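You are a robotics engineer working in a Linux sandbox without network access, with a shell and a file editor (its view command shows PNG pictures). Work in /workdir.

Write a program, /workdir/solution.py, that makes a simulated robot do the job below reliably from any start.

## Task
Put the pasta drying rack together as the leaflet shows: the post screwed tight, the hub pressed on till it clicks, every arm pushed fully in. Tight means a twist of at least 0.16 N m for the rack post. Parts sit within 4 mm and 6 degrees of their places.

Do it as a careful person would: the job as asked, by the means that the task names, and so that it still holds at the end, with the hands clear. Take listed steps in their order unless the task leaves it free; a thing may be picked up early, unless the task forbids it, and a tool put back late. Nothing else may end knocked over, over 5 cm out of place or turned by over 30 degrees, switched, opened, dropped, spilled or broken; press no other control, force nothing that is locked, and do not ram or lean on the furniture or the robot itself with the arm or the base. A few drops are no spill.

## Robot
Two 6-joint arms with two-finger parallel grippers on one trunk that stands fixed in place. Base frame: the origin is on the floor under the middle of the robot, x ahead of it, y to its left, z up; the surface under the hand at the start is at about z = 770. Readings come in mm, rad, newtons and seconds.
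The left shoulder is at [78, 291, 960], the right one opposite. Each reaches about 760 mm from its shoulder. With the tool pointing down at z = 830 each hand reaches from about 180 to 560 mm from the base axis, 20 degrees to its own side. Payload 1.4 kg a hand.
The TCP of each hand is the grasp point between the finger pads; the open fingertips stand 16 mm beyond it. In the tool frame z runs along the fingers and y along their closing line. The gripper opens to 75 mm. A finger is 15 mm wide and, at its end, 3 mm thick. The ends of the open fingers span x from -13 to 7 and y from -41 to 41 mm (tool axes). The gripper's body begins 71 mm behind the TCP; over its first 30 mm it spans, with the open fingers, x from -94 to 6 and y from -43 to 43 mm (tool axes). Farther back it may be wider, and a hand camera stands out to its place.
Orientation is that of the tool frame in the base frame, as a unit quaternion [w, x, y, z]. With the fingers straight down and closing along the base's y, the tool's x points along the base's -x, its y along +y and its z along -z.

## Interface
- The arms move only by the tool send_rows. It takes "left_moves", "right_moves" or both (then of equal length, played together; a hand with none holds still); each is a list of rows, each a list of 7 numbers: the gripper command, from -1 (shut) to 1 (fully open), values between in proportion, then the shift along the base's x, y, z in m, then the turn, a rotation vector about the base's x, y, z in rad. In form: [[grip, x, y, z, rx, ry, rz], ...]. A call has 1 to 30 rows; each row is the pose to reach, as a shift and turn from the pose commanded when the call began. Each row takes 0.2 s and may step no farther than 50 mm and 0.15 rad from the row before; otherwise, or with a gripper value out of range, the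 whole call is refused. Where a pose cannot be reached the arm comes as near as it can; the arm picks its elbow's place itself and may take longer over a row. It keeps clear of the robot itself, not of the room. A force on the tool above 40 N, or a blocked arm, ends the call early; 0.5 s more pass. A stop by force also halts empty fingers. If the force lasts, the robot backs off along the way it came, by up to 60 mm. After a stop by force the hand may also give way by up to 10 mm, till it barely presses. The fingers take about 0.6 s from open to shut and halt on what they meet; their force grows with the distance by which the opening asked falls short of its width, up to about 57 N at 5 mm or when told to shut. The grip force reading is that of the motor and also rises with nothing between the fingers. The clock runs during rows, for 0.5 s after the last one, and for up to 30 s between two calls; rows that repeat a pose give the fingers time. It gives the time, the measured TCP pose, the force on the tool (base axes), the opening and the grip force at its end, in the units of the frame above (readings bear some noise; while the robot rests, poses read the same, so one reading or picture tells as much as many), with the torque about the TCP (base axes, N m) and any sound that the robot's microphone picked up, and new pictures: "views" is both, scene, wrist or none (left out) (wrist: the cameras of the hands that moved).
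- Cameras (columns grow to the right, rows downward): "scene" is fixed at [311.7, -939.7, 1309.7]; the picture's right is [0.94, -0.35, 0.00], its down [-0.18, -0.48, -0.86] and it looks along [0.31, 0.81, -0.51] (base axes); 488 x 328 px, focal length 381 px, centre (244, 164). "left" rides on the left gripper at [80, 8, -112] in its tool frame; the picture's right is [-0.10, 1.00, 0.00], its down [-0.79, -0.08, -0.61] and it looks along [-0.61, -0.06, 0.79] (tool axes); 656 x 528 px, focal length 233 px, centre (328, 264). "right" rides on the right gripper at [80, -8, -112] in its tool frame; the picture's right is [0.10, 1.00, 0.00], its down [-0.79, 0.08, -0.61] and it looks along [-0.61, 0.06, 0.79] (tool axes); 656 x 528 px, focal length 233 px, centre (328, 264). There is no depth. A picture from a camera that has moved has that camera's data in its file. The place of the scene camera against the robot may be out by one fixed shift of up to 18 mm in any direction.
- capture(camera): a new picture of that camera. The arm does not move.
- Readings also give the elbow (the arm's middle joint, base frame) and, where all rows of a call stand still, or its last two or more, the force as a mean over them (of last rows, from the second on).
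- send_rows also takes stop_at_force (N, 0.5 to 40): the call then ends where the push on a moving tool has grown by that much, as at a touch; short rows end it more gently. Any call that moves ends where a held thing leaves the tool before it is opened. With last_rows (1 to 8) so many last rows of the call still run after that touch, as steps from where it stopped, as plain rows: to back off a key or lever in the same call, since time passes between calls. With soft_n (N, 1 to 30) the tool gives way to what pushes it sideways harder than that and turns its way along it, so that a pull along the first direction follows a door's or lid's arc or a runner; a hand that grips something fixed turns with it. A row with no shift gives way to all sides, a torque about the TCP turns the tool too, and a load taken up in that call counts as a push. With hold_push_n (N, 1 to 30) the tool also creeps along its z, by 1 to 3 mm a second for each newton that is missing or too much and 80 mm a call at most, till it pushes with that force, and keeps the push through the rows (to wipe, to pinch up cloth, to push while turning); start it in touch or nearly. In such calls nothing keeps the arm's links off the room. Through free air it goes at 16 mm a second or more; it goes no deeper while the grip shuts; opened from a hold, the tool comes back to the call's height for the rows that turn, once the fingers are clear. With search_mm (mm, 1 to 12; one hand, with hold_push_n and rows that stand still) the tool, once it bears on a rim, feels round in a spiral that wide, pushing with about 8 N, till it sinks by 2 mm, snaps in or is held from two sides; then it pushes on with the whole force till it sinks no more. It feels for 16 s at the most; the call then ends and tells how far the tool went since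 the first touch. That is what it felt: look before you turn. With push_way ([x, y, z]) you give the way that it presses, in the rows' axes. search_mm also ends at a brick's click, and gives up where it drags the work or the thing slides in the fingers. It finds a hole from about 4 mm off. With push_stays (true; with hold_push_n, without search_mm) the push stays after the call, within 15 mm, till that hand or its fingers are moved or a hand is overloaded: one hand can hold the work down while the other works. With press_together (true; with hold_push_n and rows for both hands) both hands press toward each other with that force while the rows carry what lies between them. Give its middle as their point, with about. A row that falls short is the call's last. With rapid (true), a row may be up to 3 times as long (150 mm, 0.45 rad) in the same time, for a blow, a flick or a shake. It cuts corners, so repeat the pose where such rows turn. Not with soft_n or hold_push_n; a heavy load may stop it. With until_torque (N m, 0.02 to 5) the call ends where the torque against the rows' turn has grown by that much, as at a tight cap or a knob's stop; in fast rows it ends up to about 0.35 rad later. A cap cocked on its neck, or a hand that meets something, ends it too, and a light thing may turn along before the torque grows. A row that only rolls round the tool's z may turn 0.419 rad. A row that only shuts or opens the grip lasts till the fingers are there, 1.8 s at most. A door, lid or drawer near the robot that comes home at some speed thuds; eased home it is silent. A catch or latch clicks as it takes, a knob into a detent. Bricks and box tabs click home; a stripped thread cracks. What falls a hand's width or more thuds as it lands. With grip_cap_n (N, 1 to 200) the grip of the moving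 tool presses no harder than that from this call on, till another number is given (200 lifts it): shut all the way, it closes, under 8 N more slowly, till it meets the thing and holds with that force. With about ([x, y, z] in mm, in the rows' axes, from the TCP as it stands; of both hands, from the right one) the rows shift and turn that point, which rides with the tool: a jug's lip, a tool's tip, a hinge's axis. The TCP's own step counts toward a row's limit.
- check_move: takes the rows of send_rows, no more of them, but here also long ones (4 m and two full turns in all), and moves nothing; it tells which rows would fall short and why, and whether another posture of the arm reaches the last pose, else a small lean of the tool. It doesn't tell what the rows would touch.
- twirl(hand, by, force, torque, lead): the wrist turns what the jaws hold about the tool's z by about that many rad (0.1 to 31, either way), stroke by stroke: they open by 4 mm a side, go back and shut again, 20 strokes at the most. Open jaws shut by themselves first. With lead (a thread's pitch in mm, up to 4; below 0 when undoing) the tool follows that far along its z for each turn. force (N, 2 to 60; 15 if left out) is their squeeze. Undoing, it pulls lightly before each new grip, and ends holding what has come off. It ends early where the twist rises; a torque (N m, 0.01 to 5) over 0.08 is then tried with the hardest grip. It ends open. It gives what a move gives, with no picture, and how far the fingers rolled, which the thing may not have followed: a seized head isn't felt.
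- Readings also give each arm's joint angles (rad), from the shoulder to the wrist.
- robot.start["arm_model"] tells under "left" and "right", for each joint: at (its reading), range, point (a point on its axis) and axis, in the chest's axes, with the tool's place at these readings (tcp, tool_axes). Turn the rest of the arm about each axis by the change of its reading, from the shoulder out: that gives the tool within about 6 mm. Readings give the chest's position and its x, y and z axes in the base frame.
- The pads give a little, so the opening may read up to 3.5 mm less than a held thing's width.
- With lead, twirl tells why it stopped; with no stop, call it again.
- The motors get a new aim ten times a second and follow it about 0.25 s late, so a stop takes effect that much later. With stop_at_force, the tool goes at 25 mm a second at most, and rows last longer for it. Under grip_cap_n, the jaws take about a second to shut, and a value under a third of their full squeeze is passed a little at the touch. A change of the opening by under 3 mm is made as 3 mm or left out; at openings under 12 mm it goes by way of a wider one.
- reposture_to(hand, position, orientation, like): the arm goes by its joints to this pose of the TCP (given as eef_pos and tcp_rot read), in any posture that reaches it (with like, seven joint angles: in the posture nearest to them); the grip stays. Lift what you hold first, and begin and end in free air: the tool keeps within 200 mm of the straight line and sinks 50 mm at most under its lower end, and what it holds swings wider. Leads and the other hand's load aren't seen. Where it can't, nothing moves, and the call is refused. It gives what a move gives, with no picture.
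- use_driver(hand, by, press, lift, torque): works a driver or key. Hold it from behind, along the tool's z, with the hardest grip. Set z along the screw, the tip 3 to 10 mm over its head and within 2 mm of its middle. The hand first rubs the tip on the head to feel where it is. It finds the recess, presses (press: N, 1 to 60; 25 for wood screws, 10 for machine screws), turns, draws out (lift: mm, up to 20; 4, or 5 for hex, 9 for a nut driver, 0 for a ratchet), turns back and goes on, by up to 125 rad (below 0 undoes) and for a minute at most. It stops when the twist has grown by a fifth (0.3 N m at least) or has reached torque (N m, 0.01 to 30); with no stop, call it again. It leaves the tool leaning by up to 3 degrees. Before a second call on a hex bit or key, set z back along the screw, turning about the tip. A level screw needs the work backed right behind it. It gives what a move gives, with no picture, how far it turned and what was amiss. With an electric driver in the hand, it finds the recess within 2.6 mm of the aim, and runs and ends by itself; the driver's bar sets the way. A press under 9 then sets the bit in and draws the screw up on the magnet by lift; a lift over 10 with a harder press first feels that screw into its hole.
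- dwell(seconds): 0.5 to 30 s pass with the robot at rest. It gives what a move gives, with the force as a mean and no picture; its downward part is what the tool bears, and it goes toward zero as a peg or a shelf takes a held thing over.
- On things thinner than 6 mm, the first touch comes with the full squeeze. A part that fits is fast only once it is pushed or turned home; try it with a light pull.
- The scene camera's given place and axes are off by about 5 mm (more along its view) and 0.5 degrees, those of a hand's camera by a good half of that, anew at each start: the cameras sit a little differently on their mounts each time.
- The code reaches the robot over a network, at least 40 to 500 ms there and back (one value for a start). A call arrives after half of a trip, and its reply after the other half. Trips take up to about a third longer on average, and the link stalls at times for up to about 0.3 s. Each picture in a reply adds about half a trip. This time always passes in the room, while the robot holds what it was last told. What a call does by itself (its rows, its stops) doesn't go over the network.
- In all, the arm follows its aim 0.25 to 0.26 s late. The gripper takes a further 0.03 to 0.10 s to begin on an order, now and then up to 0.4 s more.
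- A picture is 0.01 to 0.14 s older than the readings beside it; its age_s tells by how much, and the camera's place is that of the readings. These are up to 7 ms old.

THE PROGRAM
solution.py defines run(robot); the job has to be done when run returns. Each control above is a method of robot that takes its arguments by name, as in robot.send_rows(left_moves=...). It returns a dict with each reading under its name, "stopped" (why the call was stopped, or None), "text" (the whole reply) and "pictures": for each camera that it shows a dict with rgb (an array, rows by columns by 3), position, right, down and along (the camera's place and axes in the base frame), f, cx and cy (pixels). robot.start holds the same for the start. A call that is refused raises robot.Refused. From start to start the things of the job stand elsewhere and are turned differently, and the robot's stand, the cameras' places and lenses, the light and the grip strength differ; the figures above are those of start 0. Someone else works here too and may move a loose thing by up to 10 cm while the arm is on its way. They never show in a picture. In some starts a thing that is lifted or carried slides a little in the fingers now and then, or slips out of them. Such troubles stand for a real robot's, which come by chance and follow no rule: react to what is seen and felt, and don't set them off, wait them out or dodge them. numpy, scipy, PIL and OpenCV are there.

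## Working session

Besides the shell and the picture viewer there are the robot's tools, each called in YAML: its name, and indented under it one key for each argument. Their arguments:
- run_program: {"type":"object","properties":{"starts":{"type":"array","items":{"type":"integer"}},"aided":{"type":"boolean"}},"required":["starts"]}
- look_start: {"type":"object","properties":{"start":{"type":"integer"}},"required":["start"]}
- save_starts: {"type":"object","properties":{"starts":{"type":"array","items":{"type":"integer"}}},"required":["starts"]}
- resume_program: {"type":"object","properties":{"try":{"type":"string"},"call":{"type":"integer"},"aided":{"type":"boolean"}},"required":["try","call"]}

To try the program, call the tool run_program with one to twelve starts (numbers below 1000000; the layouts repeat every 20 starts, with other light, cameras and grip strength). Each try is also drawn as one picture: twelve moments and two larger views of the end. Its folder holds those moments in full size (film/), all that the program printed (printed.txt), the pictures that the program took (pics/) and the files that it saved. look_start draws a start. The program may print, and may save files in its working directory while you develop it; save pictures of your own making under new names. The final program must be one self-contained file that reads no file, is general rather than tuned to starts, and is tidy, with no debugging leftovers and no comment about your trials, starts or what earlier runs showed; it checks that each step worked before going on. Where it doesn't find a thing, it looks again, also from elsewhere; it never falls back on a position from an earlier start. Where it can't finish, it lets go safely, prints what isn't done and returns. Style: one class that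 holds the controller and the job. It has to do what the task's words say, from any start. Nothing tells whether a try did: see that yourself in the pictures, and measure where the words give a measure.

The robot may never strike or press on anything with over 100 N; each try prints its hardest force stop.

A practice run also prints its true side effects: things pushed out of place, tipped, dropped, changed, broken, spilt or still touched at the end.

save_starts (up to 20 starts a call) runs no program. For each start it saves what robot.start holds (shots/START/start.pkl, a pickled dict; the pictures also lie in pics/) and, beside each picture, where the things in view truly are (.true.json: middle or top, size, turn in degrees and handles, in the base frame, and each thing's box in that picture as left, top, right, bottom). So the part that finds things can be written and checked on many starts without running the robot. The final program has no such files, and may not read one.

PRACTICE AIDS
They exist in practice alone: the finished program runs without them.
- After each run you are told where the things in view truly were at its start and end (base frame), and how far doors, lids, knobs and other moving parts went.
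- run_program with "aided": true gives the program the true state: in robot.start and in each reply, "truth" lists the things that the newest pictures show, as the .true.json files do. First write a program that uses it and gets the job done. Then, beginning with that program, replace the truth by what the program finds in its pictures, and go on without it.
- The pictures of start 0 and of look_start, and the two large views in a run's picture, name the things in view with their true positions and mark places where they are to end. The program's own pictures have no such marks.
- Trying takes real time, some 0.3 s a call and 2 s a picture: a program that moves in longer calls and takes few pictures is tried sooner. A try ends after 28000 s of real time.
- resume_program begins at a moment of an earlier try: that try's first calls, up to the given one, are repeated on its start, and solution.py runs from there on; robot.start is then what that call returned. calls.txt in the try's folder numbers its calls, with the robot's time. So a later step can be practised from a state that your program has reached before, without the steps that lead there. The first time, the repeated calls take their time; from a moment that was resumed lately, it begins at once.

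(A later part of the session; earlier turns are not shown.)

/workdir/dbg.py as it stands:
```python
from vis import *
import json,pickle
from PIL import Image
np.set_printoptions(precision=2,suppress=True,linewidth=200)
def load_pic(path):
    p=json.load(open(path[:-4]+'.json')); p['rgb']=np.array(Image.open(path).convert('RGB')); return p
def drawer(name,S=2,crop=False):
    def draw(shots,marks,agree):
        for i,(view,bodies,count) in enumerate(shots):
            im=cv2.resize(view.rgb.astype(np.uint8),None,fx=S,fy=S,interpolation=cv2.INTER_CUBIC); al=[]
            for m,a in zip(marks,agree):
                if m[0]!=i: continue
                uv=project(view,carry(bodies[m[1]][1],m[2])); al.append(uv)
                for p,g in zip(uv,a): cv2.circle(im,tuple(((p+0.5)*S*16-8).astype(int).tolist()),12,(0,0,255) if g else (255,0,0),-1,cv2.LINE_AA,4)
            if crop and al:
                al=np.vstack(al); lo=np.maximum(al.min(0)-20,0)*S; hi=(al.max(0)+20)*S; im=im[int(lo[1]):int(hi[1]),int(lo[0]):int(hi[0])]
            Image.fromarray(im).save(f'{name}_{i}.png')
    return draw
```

```bash
cd /workdir && ls -la && cat geo.py parts.py
```

```text
total 120
drwxr-xr-x  8 agent agent  4096 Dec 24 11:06 .
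drwxr-xr-x 22 root  root   4096 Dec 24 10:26 ..
drwxr-xr-x  2 agent agent  4096 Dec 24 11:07 __pycache__
-rw-r--r--  1 agent agent   419 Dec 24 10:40 an1.py
-rw-r--r--  1 agent agent  1068 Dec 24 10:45 an2.py
-rw-r--r--  1 agent agent 10890 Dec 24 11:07 ctl.py
-rw-r--r--  1 agent agent  1010 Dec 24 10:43 dbg.py
-rw-r--r--  1 agent agent  2429 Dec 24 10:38 dev.py
-rw-r--r--  1 agent agent  3917 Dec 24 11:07 exp.py
-rw-r--r--  1 agent agent  1976 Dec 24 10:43 geo.py
-rw-r--r--  1 agent agent  1504 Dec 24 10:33 kin.py
-rw-r--r--  1 agent agent  1980 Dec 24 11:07 parts.py
drwxr-xr-x  2 agent agent  4096 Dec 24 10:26 pics
drwxr-xr-x  9 agent agent  4096 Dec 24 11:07 runs
drwxr-xr-x 22 agent agent  4096 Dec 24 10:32 shots
-rw-r--r--  1 agent agent  1287 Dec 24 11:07 solution.py
drwxr-xr-x  3 agent agent  4096 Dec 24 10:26 start0
-rw-r--r--  1 agent agent  1457 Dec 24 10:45 t1.py
-rw-r--r--  1 agent agent  2688 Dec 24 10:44 t2.py
-rw-r--r--  1 agent agent  1120 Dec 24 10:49 t3.py
-rw-r--r--  1 agent agent  2367 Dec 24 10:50 t4.py
-rw-r--r--  1 agent agent  3126 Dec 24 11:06 t5.py
drwxr-xr-x  2 agent agent  4096 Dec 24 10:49 tmp
-rw-r--r--  1 agent agent  8958 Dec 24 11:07 vis.py
-rwxr-xr-x  1 agent agent   674 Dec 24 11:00 z.py
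from types import SimpleNamespace as Record

import cv2
import numpy as np
from scipy.ndimage import gaussian_filter1d, map_coordinates
from scipy.spatial import ConvexHull
from scipy.spatial.transform import Rotation

X, Y, Z = np.eye(3)
DEG = np.pi / 180


# ---------------------------------------------------------------- geometry

def unit(v):
    return v / np.linalg.norm(v, axis=-1, keepdims=True)


def turn(vector):
    return cv2.Rodrigues(np.asarray(vector, float))[0]


def turn_of(matrix):
    return Rotation.from_matrix(matrix[:3, :3]).as_rotvec()


def frame(place=(0, 0, 0), axes=np.eye(3)):
    pose = np.eye(4)
    pose[:3, :3], pose[:3, 3] = axes, place
    return pose


def inverse(pose):
    return frame(-pose[:3, :3].T @ pose[:3, 3], pose[:3, :3].T)


def carry(pose, points):
    return np.asarray(points, float) @ pose[:3, :3].T + pose[:3, 3]


def nudged(pose, step):
    """The pose shifted by step[:3] and turned by step[3:] about its own origin, in the outer axes."""
    return frame(pose[:3, 3] + step[:3], turn(step[3:6]) @ pose[:3, :3])


def step_between(start, end):
    return np.r_[end[:3, 3] - start[:3, 3], turn_of(end[:3, :3] @ start[:3, :3].T)]


def heading(angle):
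    return np.array([np.cos(angle), np.sin(angle), 0.0])


def bearing(vector):
    return np.arctan2(vector[1], vector[0])


def wrap(angle, period=2 * np.pi):
    return (angle + period / 2) % period - period / 2


def rod_frame(place, axis):
    """A frame with its z along the axis; its y is level unless the axis is steep."""
    axis = unit(np.asarray(axis, float))
    y = unit(np.cross(Z, axis)) if abs(axis[2]) < 0.8 else unit(np.cross(axis, X))
    return frame(place, np.column_stack([np.cross(y, axis), y, axis]))


def tool_frame(place, yaw, pitch, roll=0.0):
    """The tool heading along yaw and pitched below the level, with its camera underneath at roll 0."""
    return frame(place, turn(Z * yaw) @ turn(Y * (pitch + np.pi / 2)) @ turn(Z * roll))
from vis import *

# Sizes of the parts, in mm.
ARM_RADIUS, ARM_LENGTH = 6.0, 155.0
POST_RADIUS, POST_LENGTH, TENON_RADIUS, TENON_TOP = 14.0, 200.0, 8.0, 214.0
FOOT_RADIUS, FOOT_HEIGHT, STUD_RADIUS, STUD_TOP = 85.0, 19.0, 3.3, 34.0
HUB_FLAT, HUB_HEIGHT, KNOB_RADIUS, KNOB_TOP = 40.0, 27.0, 13.2, 53.7

ARM = turned_shape([(4.3, -77.5), (6, -75.7), (6, 75.7), (4.3, 77.5)])
POST = turned_shape([(13, 0), (14, 1), (14, 198.5), (12.8, 199.8)], [(8, 198), (8, 213), (7, 214)])
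FOOT = turned_shape([(84, 1), (85, 2.2), (85, 15.4), (81.7, 19)], [(3.3, 17), (3.3, 33), (2.3, 34)])
HUB = hub_shape([(13.2, 24), (13.2, 50), (11, 53.7)], 40.1, 0.6, 26.7, 6.6)
SHAPES = {"arm": ARM, "post": POST, "foot": FOOT, "hub": HUB}

# The outline of one open finger in the tool frame: its back edge, then its front edge.
FINGER_LINES = (np.array([[6.8, 38.9, 14.5], [8.1, 43.5, -16.0], [9.9, 57.6, -54.4]]),
                np.array([[5.0, 37.5, 14.4], [-7.9, 37.4, 13.0], [-40.0, 37.7, -33.8]]))
FINGERS = Record(pieces=[], solids=[], edges=[line_edge(a * [1, side, 1], b * [1, side, 1], 1.5) for line in FINGER_LINES
                                                for a, b in zip(line, line[1:]) for side in (-1, 1)])


def gripper_parts(gap):
    """Corner points of the convex pieces of a hand, in the tool frame."""
    tip = [[7, 0, 16], [-9, 0, 14], [7, 2, 16], [-9, 2, 14]]
    knee = [[8, 0, -16], [-28, 0, -16], [8, 6, -16], [-28, 4, -16]]
    root = [[10, 0, -55], [-56, 0, -55], [10, 20, -55], [-56, 10, -55], [8, 0, -72], [8, 23, -72], [-94, 0, -72], [-94, 23, -72]]
    fingers = [(np.array(points, float) + Y * gap / 2) * [1, side, 1] for points in (tip + knee, knee + root) for side in (-1, 1)]
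    barrel = np.vstack([ring(33, z, 12) for z in (-90, -200)]) - X * 44
    return fingers + [box((-94, 8), (-45, 45), (-60, -100)), barrel, box((-44, 80), (-12, 12), (-116, -132))]


def gripper_shape(gap):
    return Record(solids=[solid(points) for points in gripper_parts(gap)[:-1]])
```

```bash
cd /workdir && cat vis.py
```

```text
from geo import *


# ---------------------------------------------------------------- shapes

def ring(radius, height, count=16, phase=0.0):
    angle = phase + 2 * np.pi * np.arange(count) / count
    return np.column_stack([radius * np.cos(angle), radius * np.sin(angle), np.full(count, float(height))])


def solid(points):
    """The faces of the points' convex hull, as rows (normal, offset)."""
    return np.unique(ConvexHull(points).equations.round(6), axis=0)


def box(x, y, z):
    return np.array([[a, b, c] for a in x for b in y for c in z], float)


def line_edge(start, end, spacing=3.0):
    count = max(2, int(np.linalg.norm(end - start) / spacing))
    share = (np.arange(count)[:, None] + 0.5) / count
    return np.hstack([start + share * (end - start), np.tile(unit(end - start), (count, 1))])


def round_edge(radius, height, pose=np.eye(4), spacing=3.0):
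    points = ring(radius, height, max(16, int(2 * np.pi * radius / spacing)))
    return np.hstack([carry(pose, points), unit(np.cross(Z, points)) @ pose[:3, :3].T])


def turned_shape(*pieces):
    """A shape turned about its z axis. Each convex piece is a list of (radius, z) from its bottom up."""
    return Record(pieces=[np.array(piece, float) for piece in pieces], edges=[],
                  solids=[solid(np.vstack([ring(r, z, 32) for r, z in piece])) for piece in pieces])


def hub_shape(knob, flat, bottom, top, hole):
    shape = turned_shape(knob)
    low, high = (ring(flat / np.cos(np.pi / 8), z, 8, np.pi / 8) for z in (bottom, top))
    shape.solids.append(solid(np.vstack([low, high])))
    for k in range(8):
        shape.edges += [line_edge(low[k - 1], low[k]), line_edge(high[k - 1], high[k]), line_edge(low[k], high[k]),
                        round_edge(hole, flat, rod_frame(Z * (bottom + top) / 2, heading(k * np.pi / 4)), 2.0)]
    return shape


def edges_seen_from(shape, eye):
    """Points and tangents of the shape's fixed edges and of its outline as seen from the eye."""
    edges = list(shape.edges)
    away = np.hypot(eye[0], eye[1])
    for piece in shape.pieces:
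        slopes = np.vstack([[1, 0], np.diff(piece, axis=0), [-1, 0]])
        for k, (radius, z) in enumerate(piece):
            circle = round_edge(radius, z, spacing=min(3.0, radius / 3))
            outward = circle[:, :2] @ eye[:2] / radius - radius
            facing = [outward * dz - (eye[2] - z) * dr > 0 for dr, dz in slopes[k:k + 2]]
            edges.append(circle[facing[0] != facing[1]])
            if slopes[k + 1, 0] == 0 and away > radius * 1.05:
                for side in (-1, 1):
                    start = radius * heading(bearing(eye) + side * np.arccos(radius / away)) + Z * z
                    edges.append(line_edge(start, start + Z * slopes[k + 1, 1], min(3.0, slopes[k + 1, 1] / 12)))
    return np.vstack(edges)


def blocked(eye, points, faces, grown=0.0, reach=1.0):
    """Whether the rays from the eye to the points pass through a convex solid."""
    outside = faces[:, :3] @ eye + faces[:, 3] - grown
    rate = (points - eye) @ faces[:, :3].T
    cut = -outside / np.where(np.abs(rate) < 1e-9, 1e-9, rate)
    enter = np.where(rate < 0, cut, 0.0).max(axis=1)
    leave = np.where(rate >= 0, cut, reach).min(axis=1)
    return np.maximum(enter, 0.0) < np.minimum(leave, reach)


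# ---------------------------------------------------------------- pictures

def make_view(picture):
    rgb = picture["rgb"].astype(np.float32)
    axes = Rotation.from_matrix(np.column_stack([picture[k] for k in ("right", "down", "along")])).as_matrix()
    return Record(rgb=rgb, tones=cv2.GaussianBlur(rgb, (0, 0), 0.6) / 128, pose=frame(picture["position"], axes),
                  f=picture["f"], centre=np.array([picture["cx"], picture["cy"]]) - 0.5, k=0.0)


def project(view, points):
    """Pixels of points given in the camera's frame."""
    flat = points[..., :2] / np.maximum(points[..., 2:], 1.0)
    return view.centre + view.f * flat * (1 + view.k * np.sum(flat ** 2, axis=-1, keepdims=True))


def rays(view, pixels):
    flat = (np.asarray(pixels, float) - view.centre) / view.f
    return np.concatenate([flat, np.ones(flat.shape[:-1] + (1,))], axis=-1)


def sample(image, pixels):
    flat = pixels.reshape(1, -1, 2).astype(np.float32)
    parts = [cv2.remap(image, flat[:, k:k + 30000], None, cv2.INTER_CUBIC, borderMode=cv2.BORDER_REPLICATE)[0]
             for k in range(0, flat.shape[1], 30000)]
    return np.concatenate(parts).reshape(pixels.shape[:-1] + image.shape[2:])


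def visible_edges(view, index, bodies, width):
    """Edge points of one body that nothing hides; bodies are (shape, pose in the camera's frame)."""
    shape, pose = bodies[index]
    edges = edges_seen_from(shape, inverse(pose)[:3, 3])
    points = carry(pose, edges[:, :3])
    pixels = project(view, points)
    along = project(view, points + 0.2 * edges[:, 3:] @ pose[:3, :3].T) - pixels
    size = np.array(view.rgb.shape[1::-1])
    keep = (points[:, 2] > 15) & np.all((pixels > 3) & (pixels < size - 4), axis=1) & (np.linalg.norm(along, axis=1) > 0.02)
    for other, (hider, place) in enumerate(bodies):
        back = inverse(place)
        for faces in hider.solids:
            rest = np.flatnonzero(keep)
            keep[rest] = ~blocked(back[:3, 3], carry(back, points[rest]), faces, -0.25 if other == index else 1.0)
    along = unit(along[keep])
    return edges[keep, :3], pixels[keep], np.column_stack([-along[:, 1], along[:, 0]])


def find_edges(view, pixels, normals, width):
    """The offset along each normal to the clearest edge nearby, and how clear it is."""
    offsets = np.arange(-width - 1.5, width + 1.6, 0.5)
    along = normals[:, ::-1] * [1, -1]
    spots = pixels[:, None] + offsets[:, None] * normals[:, None]
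    profile = sum(sample(view.tones, spots + k * along[:, None]) for k in (-1.2, 0, 1.2)) / 3
    slope = profile[:, 2:] - profile[:, :-2]
    grey = slope.mean(axis=2)
    strength = np.sqrt(grey ** 2 + 9 * np.sum((slope - grey[..., None]) ** 2, axis=2))
    before, middle, after = strength[:, :-2], strength[:, 1:-1], strength[:, 2:]
    offsets = offsets[2:-2]
    score = np.where((middle >= before) & (middle > after), middle * np.exp(-(offsets / width) ** 2), 0.0)
    best, rows = score.argmax(axis=1), np.arange(len(pixels))
    before, middle, after = before[rows, best], middle[rows, best], after[rows, best]
    fine = 0.25 * (after - before) / np.maximum(2 * middle - before - after, 1e-6)
    return offsets[best] + np.clip(fine, -0.5, 0.5), np.where(score[rows, best] > 0, middle, 0.0)


def fit(scene, spread, widths=(8, 5, 3, 2, 2), start=None, draw=None):
    """Fits a scene to its pictures' edges.

    scene(x) lists (view, bodies, count): bodies are (shape, pose in that camera's frame), of which the first
    count are measured and the others only hide them. x is expected to be zero within the given spread.
    """
    spread = np.asarray(spread, float)
    x = np.zeros(len(spread)) if start is None else np.array(start, float)
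    for width in widths:
        marks = []
        for shot, (view, bodies, count) in enumerate(scene(x)):
            for index in range(count):
                points, pixels, normals = visible_edges(view, index, bodies, width)
                if len(points):
                    offset, strength = find_edges(view, pixels, normals, width)
                    marks.append((shot, index, points, pixels + offset[:, None] * normals, normals,
                                  np.clip((strength - 0.02) / 0.08, 0, 1)))
        if not marks:
            return Record(x=x, spread=spread, good={}, share={})

        def misses(guess):
            shots = scene(guess)
            return np.concatenate([np.sum((project(shots[shot][0], carry(shots[shot][1][index][1], points)) - found) * normals, axis=1)
                                   for shot, index, points, found, normals, _ in marks])

        clear = np.concatenate([mark[5] for mark in marks])
        miss = misses(x)
        slopes = np.column_stack([(misses(x + 1e-3 * step) - miss) / 1e-3 for step in np.diag(spread)])
        move = np.zeros(len(x))
        for scale in np.geomspace(width, max(0.4, width / 5), 6):
            weight = clear / (1 + ((miss + slopes @ move) / scale) ** 2) ** 2 / (2.5 * scale) ** 2
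            normal = slopes.T @ (slopes * weight[:, None]) + np.eye(len(x))
            move = -np.linalg.solve(normal, slopes.T @ (weight * miss) + x / spread)
        x = x + move * spread
    agree = np.split((np.abs(misses(x)) < 1.0) & (clear > 0.3), np.cumsum([len(mark[5]) for mark in marks])[:-1])
    if draw:
        draw(scene(x), marks, agree)
    return Record(x=x, spread=spread * np.sqrt(np.diag(np.linalg.inv(normal))), rms=float(np.sqrt(np.mean(misses(x)[np.concatenate(agree)] ** 2))),
                  good={mark[:2]: int(a.sum()) for mark, a in zip(marks, agree)},
                  share={mark[:2]: float(a.mean()) for mark, a in zip(marks, agree)})
```

```bash
cd /workdir && cat ctl.py exp.py
```

```text
from parts import *

JOINTS = [0, 1, 3, 4, 5, 6]
STIFFNESS = np.array([80.0, 80.0, 80.0, 11.0, 11.0, 11.0])
DEAD_BAND = np.array([0.45, 1.4, 0.9, 1.0, 0.85, 0.75]) * DEG


def pose_from(position, quaternion):
    return frame(position, Rotation.from_quat(np.roll(quaternion, -1)).as_matrix())


def make_chain(model, chest):
    chain = Record(at=np.array(model["at"])[JOINTS], points=carry(chest, model["point"])[JOINTS],
                   axes=unit(np.array(model["axis"])[JOINTS]) @ chest[:3, :3].T,
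                   tool=chest @ frame(model["tcp"], Rotation.from_matrix(np.transpose(model["tool_axes"])).as_matrix()))
    chain.low, chain.high = (np.array(model["range"])[JOINTS] + [0.03, -0.03]).T
    chain.low[2] = 0.36
    return chain


def links(chain, joints):
    """The tool's pose, and a point and the axis of each joint."""
    moved, points, axes = np.eye(4), [], []
    for point, axis, angle in zip(chain.points, chain.axes, joints - chain.at):
        points.append(carry(moved, point))
        axes.append(moved[:3, :3] @ axis)
        swing = turn(axis * angle)
        moved = moved @ frame(point - swing @ point, swing)
    return moved @ chain.tool, np.array(points), np.array(axes)


def forward(chain, joints):
    return links(chain, joints)[0]


def jacobian(chain, joints, point=None):
    tool, points, axes = links(chain, joints)
    return np.vstack([np.cross(axes, (tool[:3, 3] if point is None else point) - points).T, axes.T])


def solve(chain, pose, seed):
    """The joints nearest to reaching the pose, and by how many mm they miss it."""
    joints, weight = np.clip(seed, chain.low, chain.high), np.array([1, 1, 1, 200, 200, 200.0])
    for _ in range(50):
        miss = step_between(forward(chain, joints), pose) * weight
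        slopes = jacobian(chain, joints) * weight[:, None]
        pull = slopes.T @ miss
        slopes[:, ((joints <= chain.low) & (pull < 0)) | ((joints >= chain.high) & (pull > 0))] = 0
        step = np.linalg.solve(slopes.T @ slopes + 50 * np.eye(6), slopes.T @ miss)
        if np.abs(step).max() < 2e-5:
            break
        joints = np.clip(joints + step * min(1.0, 0.3 / np.abs(step).max()), chain.low, chain.high)
    return joints, float(np.linalg.norm(miss))


class Ctl:
    def __init__(self, robot):
        self.robot, self.now = robot, robot.start
        chest = frame(self.now["chest position"], Rotation.from_matrix(np.transpose(self.now["chest axes"])).as_matrix())
        self.hands = {}
        for name in ("left", "right"):
            hand = Record(name=name, chain=make_chain(robot.start["arm_model"][name], chest), offset=np.zeros(6), slack=np.zeros(6),
                          sag=np.zeros(6), grip=1.0, aim=None)
            hand.mount = inverse(pose_from(self.now[name + "_eef_pos"], self.now[name + "_tcp_rot"])) @ make_view(self.now["pictures"][name]).pose
            self.hands[name] = hand
        self.left, self.right = self.hands["left"], self.hands["right"]
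        self.things, self.sounds = [], ""

    # ------------------------------------------------------------ readings

    def call(self, control, **arguments):
        self.now = getattr(self.robot, control)(**arguments)
        return self.now

    def joints(self, hand):
        return np.array(self.now[hand.name + "_joint angles"])[JOINTS]

    def true_joints(self, hand):
        return self.joints(hand) + hand.offset + hand.slack

    def tool(self, hand):
        return forward(hand.chain, self.true_joints(hand))

    def gap(self, hand):
        return self.now[hand.name + "_finger_gap"]

    def strain(self, hand):
        """How far each joint stands from its aim."""
        return hand.aim - self.joints(hand)

    def pose(self, thing):
        if thing.parent is None:
            return thing.local
        return (self.tool(thing.parent) if hasattr(thing.parent, "chain") else self.pose(thing.parent)) @ thing.local

    def attach(self, thing, parent):
        pose = self.pose(thing)
        thing.parent, thing.local = parent, np.eye(4)
        thing.local = inverse(self.pose(thing)) @ pose

    # ------------------------------------------------------------ moves

    def take_command(self, hand):
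        """Gives the arm an aim that is known exactly: the pose in which it stands."""
        hand.aim = np.clip(self.joints(hand), hand.chain.low, hand.chain.high)
        pose = forward(hand.chain, hand.aim)
        self.call("reposture_to", hand=hand.name, position=pose[:3, 3].tolist(),
                  orientation=np.roll(Rotation.from_matrix(pose[:3, :3]).as_quat(), 1).tolist(), like=np.insert(hand.aim, 2, 0).tolist())

    def play(self, *tracks, **options):
        """Plays (hand, joint aims) tracks together, adding rows wherever a step is too long."""
        count = max(len(aims) for _, aims in tracks)
        tracks = [(hand, np.clip([hand.aim, *aims, *[aims[-1]] * (count - len(aims))], hand.chain.low, hand.chain.high)) for hand, aims in tracks]
        times = []
        for k in range(count):
            steps = [step_between(forward(hand.chain, aims[k]), forward(hand.chain, aims[k + 1])) for hand, aims in tracks]
            pieces = int(max(max(np.linalg.norm(s[:3]) / 44, np.linalg.norm(s[3:]) / 0.135) for s in steps)) + 1
            times += list(k + np.arange(1, pieces + 1) / pieces)
        for first in range(0, len(times), 30):
            moves = {}
            for hand, aims in tracks:
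                start = forward(hand.chain, hand.aim)
                rows = np.array([np.interp(times[first:first + 30], np.arange(count + 1), column) for column in aims.T]).T
                moves[hand.name + "_moves"] = [[hand.grip, *(step_between(start, forward(hand.chain, row)) * [.001, .001, .001, 1, 1, 1]).tolist()] for row in rows]
                hand.aim = rows[-1]
            self.call("send_rows", **moves, **options)

    def line(self, hand, *poses, pace=35.0):
        """Joint readings along straight lines from where the tool is through the poses."""
        joints, path = self.true_joints(hand), []
        start = forward(hand.chain, joints)
        for pose in poses:
            step = step_between(start, pose)
            count = int(max(np.linalg.norm(step[:3]), 300 * np.linalg.norm(step[3:])) / pace) + 1
            for share in np.arange(1, count + 1) / count:
                joints, miss = solve(hand.chain, nudged(start, step * share), joints)
                path.append(joints - hand.offset - hand.slack)
            start = pose
        if miss > 2: print('UNREACHABLE', hand.name, miss, joints)
        return path

    def against_friction(self, hand, path, rest=True):
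        """Aims that lead each moving joint by its dead band, and let it rest at the end."""
        reached, lead, aims = self.joints(hand), np.zeros(6), []
        for joints in path:
            moving = np.abs(joints - reached) > 0.15 * DEG
            lead = np.where(moving, np.sign(joints - reached), lead)
            reached = np.where(moving, joints, reached)
            aims.append(joints + lead * DEAD_BAND + hand.sag)
        hand.lead = lead
        return aims + ([aims[-1]] * 2 + [path[-1] + hand.sag] if rest else [])

    def yielding(self, hand, force, point):
        """How far the joints give when the hand pushes with the force at the point."""
        return jacobian(hand.chain, self.true_joints(hand), point)[:3].T @ force / 1000 / STIFFNESS

    def move(self, hand, *poses, pace=35.0, within=None, point=np.zeros(3), **options):
        for attempt in range(5 if within else 1):
            path = self.line(hand, *poses[-1 if attempt else 0:], pace=pace)
            if len(path) > 1:
                path.insert(-1, (path[-1] + path[-2]) / 2)
            self.play((hand, self.against_friction(hand, path)), **options)
            short = path[-1] - self.joints(hand)
            hand.sag = np.clip(hand.sag + 0.5 * short, -3 * DEG, 3 * DEG)
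            miss = carry(self.tool(hand), point) - carry(poses[-1], point)
            if self.verbose: print('      mv', hand.lead, short / DEG, hand.sag / DEG, miss)
            if within and np.linalg.norm(miss) < within:
                break

    def set_grip(self, hand, opening, **options):
        hand.grip = opening / 37.5 - 1
        self.play((hand, [hand.aim]), **options)

    # ------------------------------------------------------------ seeing

    def shoot(self, *hands):
        self.play(*[(hand, [hand.aim]) for hand in hands], views="wrist")
        views = [make_view(self.now["pictures"][hand.name]) for hand in hands]
        for hand, view in zip(hands, views):
            view.hand = hand
            view.joints = {other.name: self.joints(other) for other in self.hands.values()}
            view.grippers = {other.name: gripper_shape(self.gap(other)) for other in self.hands.values()}
        return views

    def calibrate_mount(self, hand, views):
        def scene(x):
            return [(view, [(FINGERS, inverse(nudged(hand.mount, x)))], 1) for view in views]
        result = fit(scene, [2.5, 2.5, 2.5, 0.004, 0.004, 0.004], (14, 10, 7, 5, 3, 2))
        hand.mount = nudged(hand.mount, result.x)
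        return result

    def look(self, views, loose=(), widths=(8, 5, 3, 2, 2), play=0.6 * DEG, draw=None):
        """Fits the hands and the loose (thing, spread) pairs to pictures taken in one and the same state."""
        hands = list(self.hands.values())
        things = self.things

        def place(x):
            poses = {id(hand): forward(hand.chain, views[0].joints[hand.name] + hand.offset + x[6 * k:6 * k + 6]) for k, hand in enumerate(hands)}
            locals_ = {id(thing): nudged(thing.local, x[12 + 6 * k:18 + 6 * k]) for k, (thing, _) in enumerate(loose)}

            def pose(thing):
                if id(thing) not in poses:
                    poses[id(thing)] = (np.eye(4) if thing.parent is None else pose(thing.parent)) @ locals_.get(id(thing), thing.local)
                return poses[id(thing)]
            return pose

        def scene(x):
            pose, shots = place(x), []
            for view in views:
                back = inverse(pose(view.hand) @ view.hand.mount)
                shots.append((view, [(thing.shape, back @ pose(thing)) for thing in things]
                              + [(view.grippers[hand.name], back @ pose(hand)) for hand in hands], len(things)))
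            return shots

        spread = np.concatenate([np.full(12, play)] + [np.maximum(spread, 1e-6) for _, spread in loose])
        start = np.concatenate([hand.slack for hand in hands] + [np.zeros(6 * len(loose))])
        result = fit(scene, spread, widths, start, draw)
        for k, hand in enumerate(hands):
            hand.slack = result.x[6 * k:6 * k + 6]
        for k, (thing, _) in enumerate(loose):
            thing.local = nudged(thing.local, result.x[12 + 6 * k:18 + 6 * k])
        return result
"""development subclass: logging, truth start, state snapshots for resume"""
from ctl import *
from dbg import drawer
import pickle,os,glob
np.set_printoptions(precision=2,suppress=True,linewidth=220)
STD=('t:','left_','right_','chest','left joints','right joints')
BOARD=Record(pieces=[],solids=[],edges=[line_edge(np.array(a,float),np.array(b,float),8) for a,b in [((410,-540,777.7),(410,260,777.7)),((730,-540,777.7),(730,260,777.7)),((430,-560,777.7),(710,-560,777.7)),((430,280,777.7),(710,280,777.7))]])
def sp(x,y,z,a,b,c): return np.array([x,y,z,a*DEG,b*DEG,c*DEG])
def T(p,yaw,pitch,roll=0): return tool_frame(np.array(p,float),yaw*DEG,pitch*DEG,roll*DEG)
class Exp(Ctl):
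    n=0; verbose=False
    def call(self,control,**a):
        o=super().call(control,**a)
        self.n+=1
        extra=[l for l in o['text'].split('\n') if not l.startswith(STD)]
        if control=='capture': extra=[]
        if extra or o['stopped']: print(f'  [{self.n}] t={o["t"]}',control,o['stopped'],extra)
        return o
    def save(self,name):
        print('SNAP',name,'call',self.n,'t',self.now['t'])
        pickle.dump({k:v for k,v in self.__dict__.items() if k not in('robot','now')},open(name+'.snap','wb'))
    @classmethod
    def restore(cls,robot,path):
        s=cls.__new__(cls); s.__dict__.update(pickle.load(open(path,'rb'))); s.robot=robot; s.now=robot.start
        for h in s.hands.values(): h.__dict__.setdefault('sag',np.zeros(6))
        for t in s.things:
            if t.kind in SHAPES: t.shape=SHAPES[t.kind]
        return s
    def nominal(s):
        mk=lambda kind,pose,shape=None:Record(kind=kind,shape=shape or SHAPES[kind],local=pose,parent=None)
        s.arms=[mk('arm',rod_frame([520,y,793],X)) for y in (-526,-481,-436,-391,109,154,199,244)]
        s.post=mk('post',rod_frame([445.2,-327,800.8],X)); s.foot=mk('foot',frame([638.1,-140,779.3])); s.hub=mk('hub',frame([510,32,779.3]))
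        s.things=[s.foot,s.post,s.hub,*s.arms,mk('board',np.eye(4),BOARD)]
    def see(s,hands,loose=(),tag=None,**k):
        views=s.shoot(*hands)
        s.k=getattr(s,'k',0)+1
        pickle.dump(({a:b for a,b in s.__dict__.items() if a not in('robot',)},views),open(f'look{s.k:03d}.pkl','wb')) if getattr(s,'keep',False) else None
        r=s.look(views,loose,draw=drawer(f'v{s.k:03d}'),**k)
        print(f'  look {s.k}',tag or '',[(h.name[0],h.slack/DEG) for h in hands],'moved',[(t.kind,r.x[12+6*i:18+6*i]/sp(1,1,1,1,1,1)) for i,(t,_) in enumerate(loose)],{f'{a}{s.things[b].kind}':f'{r.good[a,b]}/{r.share[a,b]:.1f}' for a,b in r.good if b<3 or any(s.things[b] is t for t,_ in loose)})
        return r
    def truth(s,*names):
        for t in s.now.get('truth',[]):
            if any(t['name'].endswith(n) for n in names) and not (t['name']=='rack arm' and t['centre'][2]==793): print('     TRUE',t['name'],t['centre'],t['yaw'],t['tilt'],t['foot_top_z'])
    def st(s,h,tag=''):
        P=s.tool(h); print(f'  [{s.n}]',tag,h.name[0],P[:3,3],'z',P[:3,2],'strain',s.strain(h)/DEG,'F',s.now[h.name+'_wrist_force'],'gap',s.gap(h))
    def quick_survey(s):
        s.nominal()
        for h,poses in ((s.right,[T([500,-350,900],0,75),T([520,-180,900],10,70)]),(s.left,[T([470,150,900],-10,75),T([500,20,900],-30,65)])):
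            s.take_command(h); offs=[]
            for i,P in enumerate(poses):
                s.move(h,P)
                if i==0: r=s.calibrate_mount(h,s.shoot(h)); print('mount',r.x[:3],r.share)
                s.see([h],widths=(20,14,10,8,5,3,2,2),play=3*DEG); offs.append(h.slack.copy())
            h.offset=np.mean(offs,0); h.slack=h.slack-h.offset
            s.move(h,T([400,-330,920],0,70) if h is s.right else T([400,150,920],-20,70))
    def lookfrom(s,h,cam,yaw,pitch,roll=0):
        P=T([0,0,0],yaw,pitch,roll); P[:3,3]=np.array(cam)-P[:3,:3]@h.mount[:3,3]; s.move(h,P)
    def scene(s,*n):
        s.play((s.right,[s.right.aim]),views='scene'); s.truth(*n)
```

```bash
cd /workdir && cat solution.py dbg.py z.py; ls runs; cat runs/008_start0/printed.txt | tail -60
```

```text
import sys; sys.path.insert(0,'/workdir')
from exp import *
def run(robot):
    s=Exp.restore(robot,'/workdir/runs/006_start0/survey.snap'); R,L=s.right,s.left; s.nominal(); s.keep=True; s.k=0; s.verbose=True
    g=carry(s.pose(s.post),[0,0,84])
    s.move(R,T(g+[0,0,40],0,90)); s.see([R])
    s.move(R,T(g+[0,0,1],0,90),within=2); s.see([R])
    s.set_grip(R,0); s.attach(s.post,R); s.see([R],[(s.post,sp(1,1,1,1,1,1))])
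    s.move(R,T(g+[0,0,60],0,90),T([520,-260,920],10,45),T([560,-190,930],15,0))
    s.lookfrom(L,[505,35,890],-52,40)
    stud=carry(s.pose(s.foot),[0,0,STUD_TOP])
    def aim(h): return frame(stud+Z*h,turn(Z*15*DEG))@frame(axes=turn(Z*(-bearing(inverse(s.post.local)[:3,2]))))@inverse(s.post.local)
    def rep(): P=s.pose(s.post); print('   post',P[:3,3]-stud,P[:3,2]); s.truth('post'); s.st(R)
    s.move(R,aim(22)); s.see([R,L],[(s.post,sp(1,1,2,1,1,1))]); rep()
    s.move(R,aim(7),within=1.5,point=s.post.local[:3,3]); s.see([R,L],[(s.post,sp(1,1,1,1,1,1))]); rep()
    s.move(R,aim(3),within=1.2,point=s.post.local[:3,3]); s.see([R,L],[(s.post,sp(1,1,1,1,1,1))]); rep()
    s.save('above')
    base=R.aim.copy()
    for f in (2,4,6):
        s.play((R,[base+s.yielding(R,-Z*f,stud)]*3)); s.see([R,L],[(s.post,sp(1,1,1,1,1,1))]); rep()
    s.save('pressed')
from vis import *
import json,pickle
from PIL import Image
np.set_printoptions(precision=2,suppress=True,linewidth=200)
def load_pic(path):
    p=json.load(open(path[:-4]+'.json')); p['rgb']=np.array(Image.open(path).convert('RGB')); return p
def drawer(name,S=2,crop=False):
    def draw(shots,marks,agree):
        for i,(view,bodies,count) in enumerate(shots):
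            im=cv2.resize(view.rgb.astype(np.uint8),None,fx=S,fy=S,interpolation=cv2.INTER_CUBIC); al=[]
            for m,a in zip(marks,agree):
                if m[0]!=i: continue
                uv=project(view,carry(bodies[m[1]][1],m[2])); al.append(uv)
                for p,g in zip(uv,a): cv2.circle(im,tuple(((p+0.5)*S*16-8).astype(int).tolist()),12,(0,0,255) if g else (255,0,0),-1,cv2.LINE_AA,4)
            if crop and al:
                al=np.vstack(al); lo=np.maximum(al.min(0)-20,0)*S; hi=(al.max(0)+20)*S; im=im[int(lo[1]):int(hi[1]),int(lo[0]):int(hi[0])]
            Image.fromarray(im).save(f'{name}_{i}.png')
    return draw
#!/usr/bin/env python3
# z.py out.png file[:x0,y0,x1,y1[:scale]] ... : tiles crops in rows of at most 1400 px
import sys
from PIL import Image
ims=[]
for a in sys.argv[2:]:
    p=a.split(':'); im=Image.open(sorted(__import__("glob").glob(p[0]))[-1]).convert('RGB')
    if len(p)>1 and p[1]: im=im.crop(tuple(map(int,p[1].split(','))))
    if len(p)>2: s=float(p[2]); im=im.resize((int(im.width*s),int(im.height*s)),Image.BICUBIC)
    ims.append(im)
x=y=h=W=0;pos=[]
for im in ims:
    if x+im.width>1400 and x: x=0;y+=h;h=0
    pos.append((x,y));x+=im.width;h=max(h,im.height);W=max(W,x)
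o=Image.new('RGB',(W,y+h))
for im,p in zip(ims,pos):o.paste(im,p)
o.save(sys.argv[1])
002_start0
003_start0
004_start0
005_start0
006_start0
007_start0
008_start0
      mv [ 1.  1. -1.  1.  1.  1.] [ 0.01  1.19 -1.77  0.89  0.06 -0.13] [ 0.    0.6  -0.89  0.45  0.03 -0.06] [-0.79  0.23  2.2 ]
  look 1  [('r', array([-0.12, -0.2 ,  0.8 , -0.31, -0.1 ,  0.04]))] moved [] {'0foot': '124/0.9', '0post': '137/0.9'}
      mv [ 0.  1.  1. -1.  1. -1.] [ 0.13 -0.74  0.94 -0.52 -0.07  0.06] [ 0.07  0.23 -0.42  0.19 -0.01 -0.03] [-0.02 -1.35 -2.01]
      mv [ 0. -1.  1. -1.  0.  0.] [ 0.02 -0.62  0.82 -0.41 -0.07  0.06] [ 0.08 -0.09 -0.01 -0.02 -0.04  0.  ] [ 0.31 -0.42 -1.61]
  look 2  [('r', array([-0.21, -0.39,  1.11, -0.64, -0.04,  0.05]))] moved [] {'0foot': '136/0.9', '0post': '106/1.0'}
  look 3  [('r', array([-0.05, -0.24,  0.95, -0.44, -0.01,  0.21]))] moved [('post', array([-0.66,  0.16, -0.91, -0.  , -0.2 ,  0.03]))] {'0foot': '129/0.8', '0post': '74/1.0'}
      mv [ 1.  1.  1. -1.  1.  1.] [-0.03 -0.73 -0.54 -1.2   0.14  0.1 ] [ 0.07 -0.45 -0.28 -0.62  0.03  0.05] [ -4.1   -0.23 -14.67]
      mv [ 1.  1. -1.  1. -1. -1.] [ 0.22 -0.26  0.83 -1.48 -0.07 -0.04] [ 0.11 -0.13  0.41 -0.74 -0.04 -0.02] [-0.25  3.36 -0.92]
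      mv [ 1.  1. -1.  1.  1.  0.] [ 0.13  0.56 -0.92  0.41 -0.04 -0.11] [ 0.13 -0.17 -0.74 -0.41  0.01 -0.  ] [-2.61 -2.2   0.91]
  look 4  [('r', array([ 0.08,  0.51, -0.29,  0.13, -0.07, -0.14])), ('l', array([-0.15, -0.13,  1.  , -0.12,  0.01, -0.35]))] moved [('post', array([-0.11,  0.18,  1.37, -0.  ,  0.02,  0.03]))] {'0post': '77/1.0', '1foot': '218/1.0', '1post': '62/1.0'}
   post [ 3.04  0.36 22.63] [-0.  0.  1.]
     TRUE rack post [641.0, -139.0, 944.0] -67.0 0 [836.0, 1051.0]
  [25]  r [ 641.13 -139.7   920.03] z [ 0.97  0.26 -0.  ] strain [ 0.2   0.11 -1.08 -0.2  -0.01 -0.06] F [-2.6, -1.6, -1.1] gap 26.9
      mv [ 0.  1.  1. -1.  0.  1.] [ 0.05  0.08  0.4   0.12 -0.06 -0.58] [ 0.16 -0.13 -0.54 -0.35 -0.02 -0.3 ] [2.48 1.27 4.05]
      mv [ 0.  0.  1.  0.  0. -1.] [ 0.05  0.08  0.4   0.12 -0.06 -0.35] [ 0.19 -0.1  -0.34 -0.29 -0.05 -0.47] [2.61 0.78 4.05]
      mv [ 0.  0.  1.  0.  0. -1.] [ 0.05  0.08  0.28  0.12 -0.06 -0.18] [ 0.22 -0.06 -0.2  -0.23 -0.08 -0.56] [2.09 0.23 3.25]
      mv [ 0.  0.  1.  0.  0. -1.] [-0.    0.08  0.28  0.12 -0.06 -0.07] [ 0.21 -0.02 -0.05 -0.17 -0.11 -0.6 ] [1.99 0.56 3.25]
      mv [0. 0. 1. 0. 0. 0.] [-0.    0.08  0.28  0.12 -0.06 -0.07] [ 0.21  0.02  0.09 -0.11 -0.14 -0.63] [1.99 0.56 3.25]
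  look 5  [('r', array([ 0.07,  0.57, -0.29, -0.04, -0.04, -0.11])), ('l', array([-0.22, -0.13,  0.91, -0.06,  0.03, -0.4 ]))] moved [('post', array([-0.01,  0.07,  0.15, -0.  , -0.03,  0.02]))] {'0foot': '54/0.7', '0post': '78/1.0', '1foot': '203/0.9', '1post': '64/1.0'}
   post [ 2.46  0.39 10.35] [-0.01 -0.    1.  ]
     TRUE rack post [640.0, -140.0, 931.0] -68.0 0 [824.0, 1039.0]
  [31]  r [ 639.82 -140.44  907.73] z [0.97 0.26 0.01] strain [ 0.21  0.06  0.23 -0.05 -0.29 -0.66] F [0.3, -0.5, 1.0] gap 26.9
      mv [ 0.  1.  1. -1. -1.  0.] [ 0.05  0.16  0.04  0.37 -0.09 -0.12] [ 0.24  0.1   0.11  0.07 -0.19 -0.69] [ 1.54 -0.15  3.43]
      mv [0. 1. 0. 1. 0. 0.] [ 0.05 -0.24  0.04  0.37 -0.2  -0.  ] [ 0.27 -0.02  0.13  0.26 -0.29 -0.69] [ 0.73 -0.99 -0.63]
      mv [ 0. -1.  0.  1. -1.  0.] [ 0.05 -0.13  0.04  0.14 -0.2  -0.  ] [ 0.29 -0.08  0.15  0.33 -0.39 -0.69] [ 0.51 -1.05 -0.43]
      mv [ 0.  0.  0.  0. -1.  0.] [ 0.05 -0.13  0.04  0.14 -0.2  -0.  ] [ 0.32 -0.15  0.17  0.4  -0.49 -0.69] [ 0.51 -1.05 -0.43]
      mv [ 0.  0.  0.  0. -1.  0.] [ 0.05 -0.13  0.04  0.14 -0.2  -0.  ] [ 0.35 -0.21  0.19  0.47 -0.59 -0.69] [ 0.51 -1.05 -0.43]
  look 6  [('r', array([-0.05,  0.58, -0.44,  0.1 , -0.05, -0.01])), ('l', array([-0.22, -0.12,  0.94, -0.19,  0.05, -0.48]))] moved [('post', array([ 0.02,  0.03,  0.06, -0.  ,  0.11,  0.  ]))] {'0foot': '87/0.8', '0post': '78/1.0', '1foot': '194/0.9', '1post': '68/1.0', '1hub': '3/1.0'}
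   post [ 1.34 -1.91  2.89] [ 0. -0.  1.]
     TRUE rack post [640.0, -142.0, 924.0] -68.0 0 [816.0, 1032.0]
  [37]  r [ 639.47 -142.53  900.29] z [ 0.97  0.25 -0.  ] strain [ 0.37 -0.28  0.21  0.54 -0.69 -0.7 ] F [1.1, -1.4, -0.4] gap 26.9
SNAP above call 37 t 75.4
  look 7  [('r', array([-0.06,  0.57, -0.45,  0.03, -0.  , -0.13])), ('l', array([-0.21, -0.12,  0.98, -0.17,  0.08, -0.46]))] moved [('post', array([ 0.01, -0.  , -0.03,  0.  , -0.02,  0.02]))] {'0foot': '78/0.7', '0post': '78/1.0', '1foot': '185/0.9', '1post': '69/1.0', '1hub': '4/1.0'}
   post [-0.64 -2.72 -0.73] [0.02 0.   1.  ]
     TRUE rack post [639.0, -142.0, 920.0] -68.0 1 [813.0, 1028.0]
  [39]  r [ 638.69 -142.99  896.68] z [ 0.97  0.25 -0.02] strain [ 0.37  0.55  0.71  2.18 -0.69 -0.84] F [2.2, -0.4, 0.7] gap 26.9
  look 8  [('r', array([-0.07,  0.57, -0.46, -0.05, -0.  , -0.12])), ('l', array([-0.21, -0.13,  0.98, -0.17,  0.07, -0.47]))] moved [('post', array([-0.01,  0.01,  0.01,  0.  , -0.04,  0.01]))] {'0foot': '76/0.7', '0post': '77/1.0', '1foot': '184/0.9', '1post': '69/1.0', '1hub': '4/1.0'}
   post [-0.62 -2.73 -0.73] [0.02 0.   1.  ]
     TRUE rack post [639.0, -142.0, 920.0] -68.0 1 [813.0, 1028.0]
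  [41]  r [ 638.73 -143.02  896.67] z [ 0.97  0.25 -0.02] strain [ 0.37  1.38  1.27  4.56 -0.69 -0.87] F [2.8, -0.2, 2.9] gap 26.9
  look 9  [('r', array([-0.06,  0.44, -0.46, -0.13,  0.04, -0.13])), ('l', array([-0.21, -0.13,  0.98, -0.16,  0.06, -0.36]))] moved [('post', array([-0.  ,  0.02,  0.05,  0.  , -0.04,  0.01]))] {'0foot': '75/0.7', '0post': '76/1.0', '1foot': '186/0.9', '1post': '69/1.0', '1hub': '5/1.0'}
   post [-0.61 -2.7  -0.73] [0.01 0.   1.  ]
     TRUE rack post [639.0, -142.0, 920.0] -68.0 1 [813.0, 1028.0]
  [43]  r [ 638.72 -143.01  896.67] z [ 0.97  0.25 -0.02] strain [ 0.37  2.1   1.83  6.94 -0.69 -0.91] F [2.1, -2.3, 4.0] gap 26.9
SNAP pressed call 43 t 88.1
```

View /workdir/start0/pics/000_scene.png

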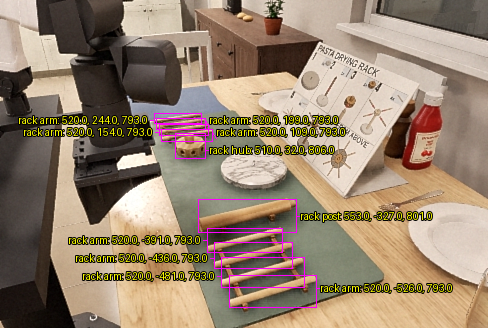

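```bash
cd /workdir && ls runs/008_start0 runs/008_start0/pics | head -80; cat shots/0/pics/*scene*.true.json | head -c 3000
```

```text
runs/008_start0:
above.snap
calls.txt
film
film.png
look001.pkl
look002.pkl
look003.pkl
look004.pkl
look005.pkl
look006.pkl
look007.pkl
look008.pkl
look009.pkl
pics
pressed.snap
printed.txt
solution.py
v001_0.png
v002_0.png
v003_0.png
v004_0.png
v004_1.png
v005_0.png
v005_1.png
v006_0.png
v006_1.png
v007_0.png
v007_1.png
v008_0.png
v008_1.png
v009_0.png
v009_1.png

runs/008_start0/pics:
023_right.json
023_right.png
027_right.json
027_right.png
029_right.json
029_right.png
035_left.json
035_left.png
035_right.json
035_right.png
042_left.json
042_left.png
042_right.json
042_right.png
050_left.json
050_left.png
050_right.json
050_right.png
053_left.json
053_left.png
053_right.json
053_right.png
056_left.json
056_left.png
056_right.json
056_right.png
058_left.json
058_left.png
058_right.json
058_right.png
{"time_s": 0.0, "things": [{"name": "rack arm", "centre": [520.0, 109.0, 793.0], "size": [12.0, 12.0, 155.0], "yaw": -90.0, "tilt": 90, "foot_top_z": [786.0, 800.0], "box": [161, 129, 212, 141]}, {"name": "rack arm", "centre": [520.0, -391.0, 793.0], "size": [12.0, 12.0, 155.0], "yaw": -90.0, "tilt": 90, "foot_top_z": [786.0, 800.0], "box": [207, 228, 282, 252]}, {"name": "rack arm", "centre": [520.0, 154.0, 793.0], "size": [12.0, 12.0, 155.0], "yaw": -90.0, "tilt": 90, "foot_top_z": [786.0, 800.0], "box": [159, 124, 208, 135]}, {"name": "rack arm", "centre": [520.0, -436.0, 793.0], "size": [12.0, 12.0, 155.0], "yaw": -90.0, "tilt": 90, "foot_top_z": [786.0, 800.0], "box": [214, 242, 292, 268]}, {"name": "rack arm", "centre": [520.0, 199.0, 793.0], "size": [12.0, 12.0, 155.0], "yaw": -90.0, "tilt": 90, "foot_top_z": [786.0, 800.0], "box":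 [156, 118, 205, 129]}, {"name": "rack arm", "centre": [520.0, -481.0, 793.0], "size": [12.0, 12.0, 155.0], "yaw": -90.0, "tilt": 90, "foot_top_z": [786.0, 800.0], "box": [221, 257, 304, 287]}, {"name": "rack arm", "centre": [520.0, 244.0, 793.0], "size": [12.0, 12.0, 155.0], "yaw": -90.0, "tilt": 90, "foot_top_z": [786.0, 800.0], "box": [154, 113, 201, 123]}, {"name": "rack arm", "centre": [520.0, -526.0, 793.0], "size": [12.0, 12.0, 155.0], "yaw": -90.0, "tilt": 90, "foot_top_z": [786.0, 800.0], "box": [229, 275, 316, 307]}, {"name": "rack post", "centre": [553.0, -327.0, 801.0], "size": [28.0, 28.0, 215.0], "yaw": -90.0, "tilt": 90, "foot_top_z": [785.0, 817.0], "box": [198, 199, 296, 232]}, {"name": "rack hub", "centre": [510.0, 32.0, 806.0], "size": [80.0, 80.0, 55.0], "yaw": -90.0, "tilt": 0, "foot_top_z": [779.0, 834.0], "box": [175, 133, 205, 158]}]}
```

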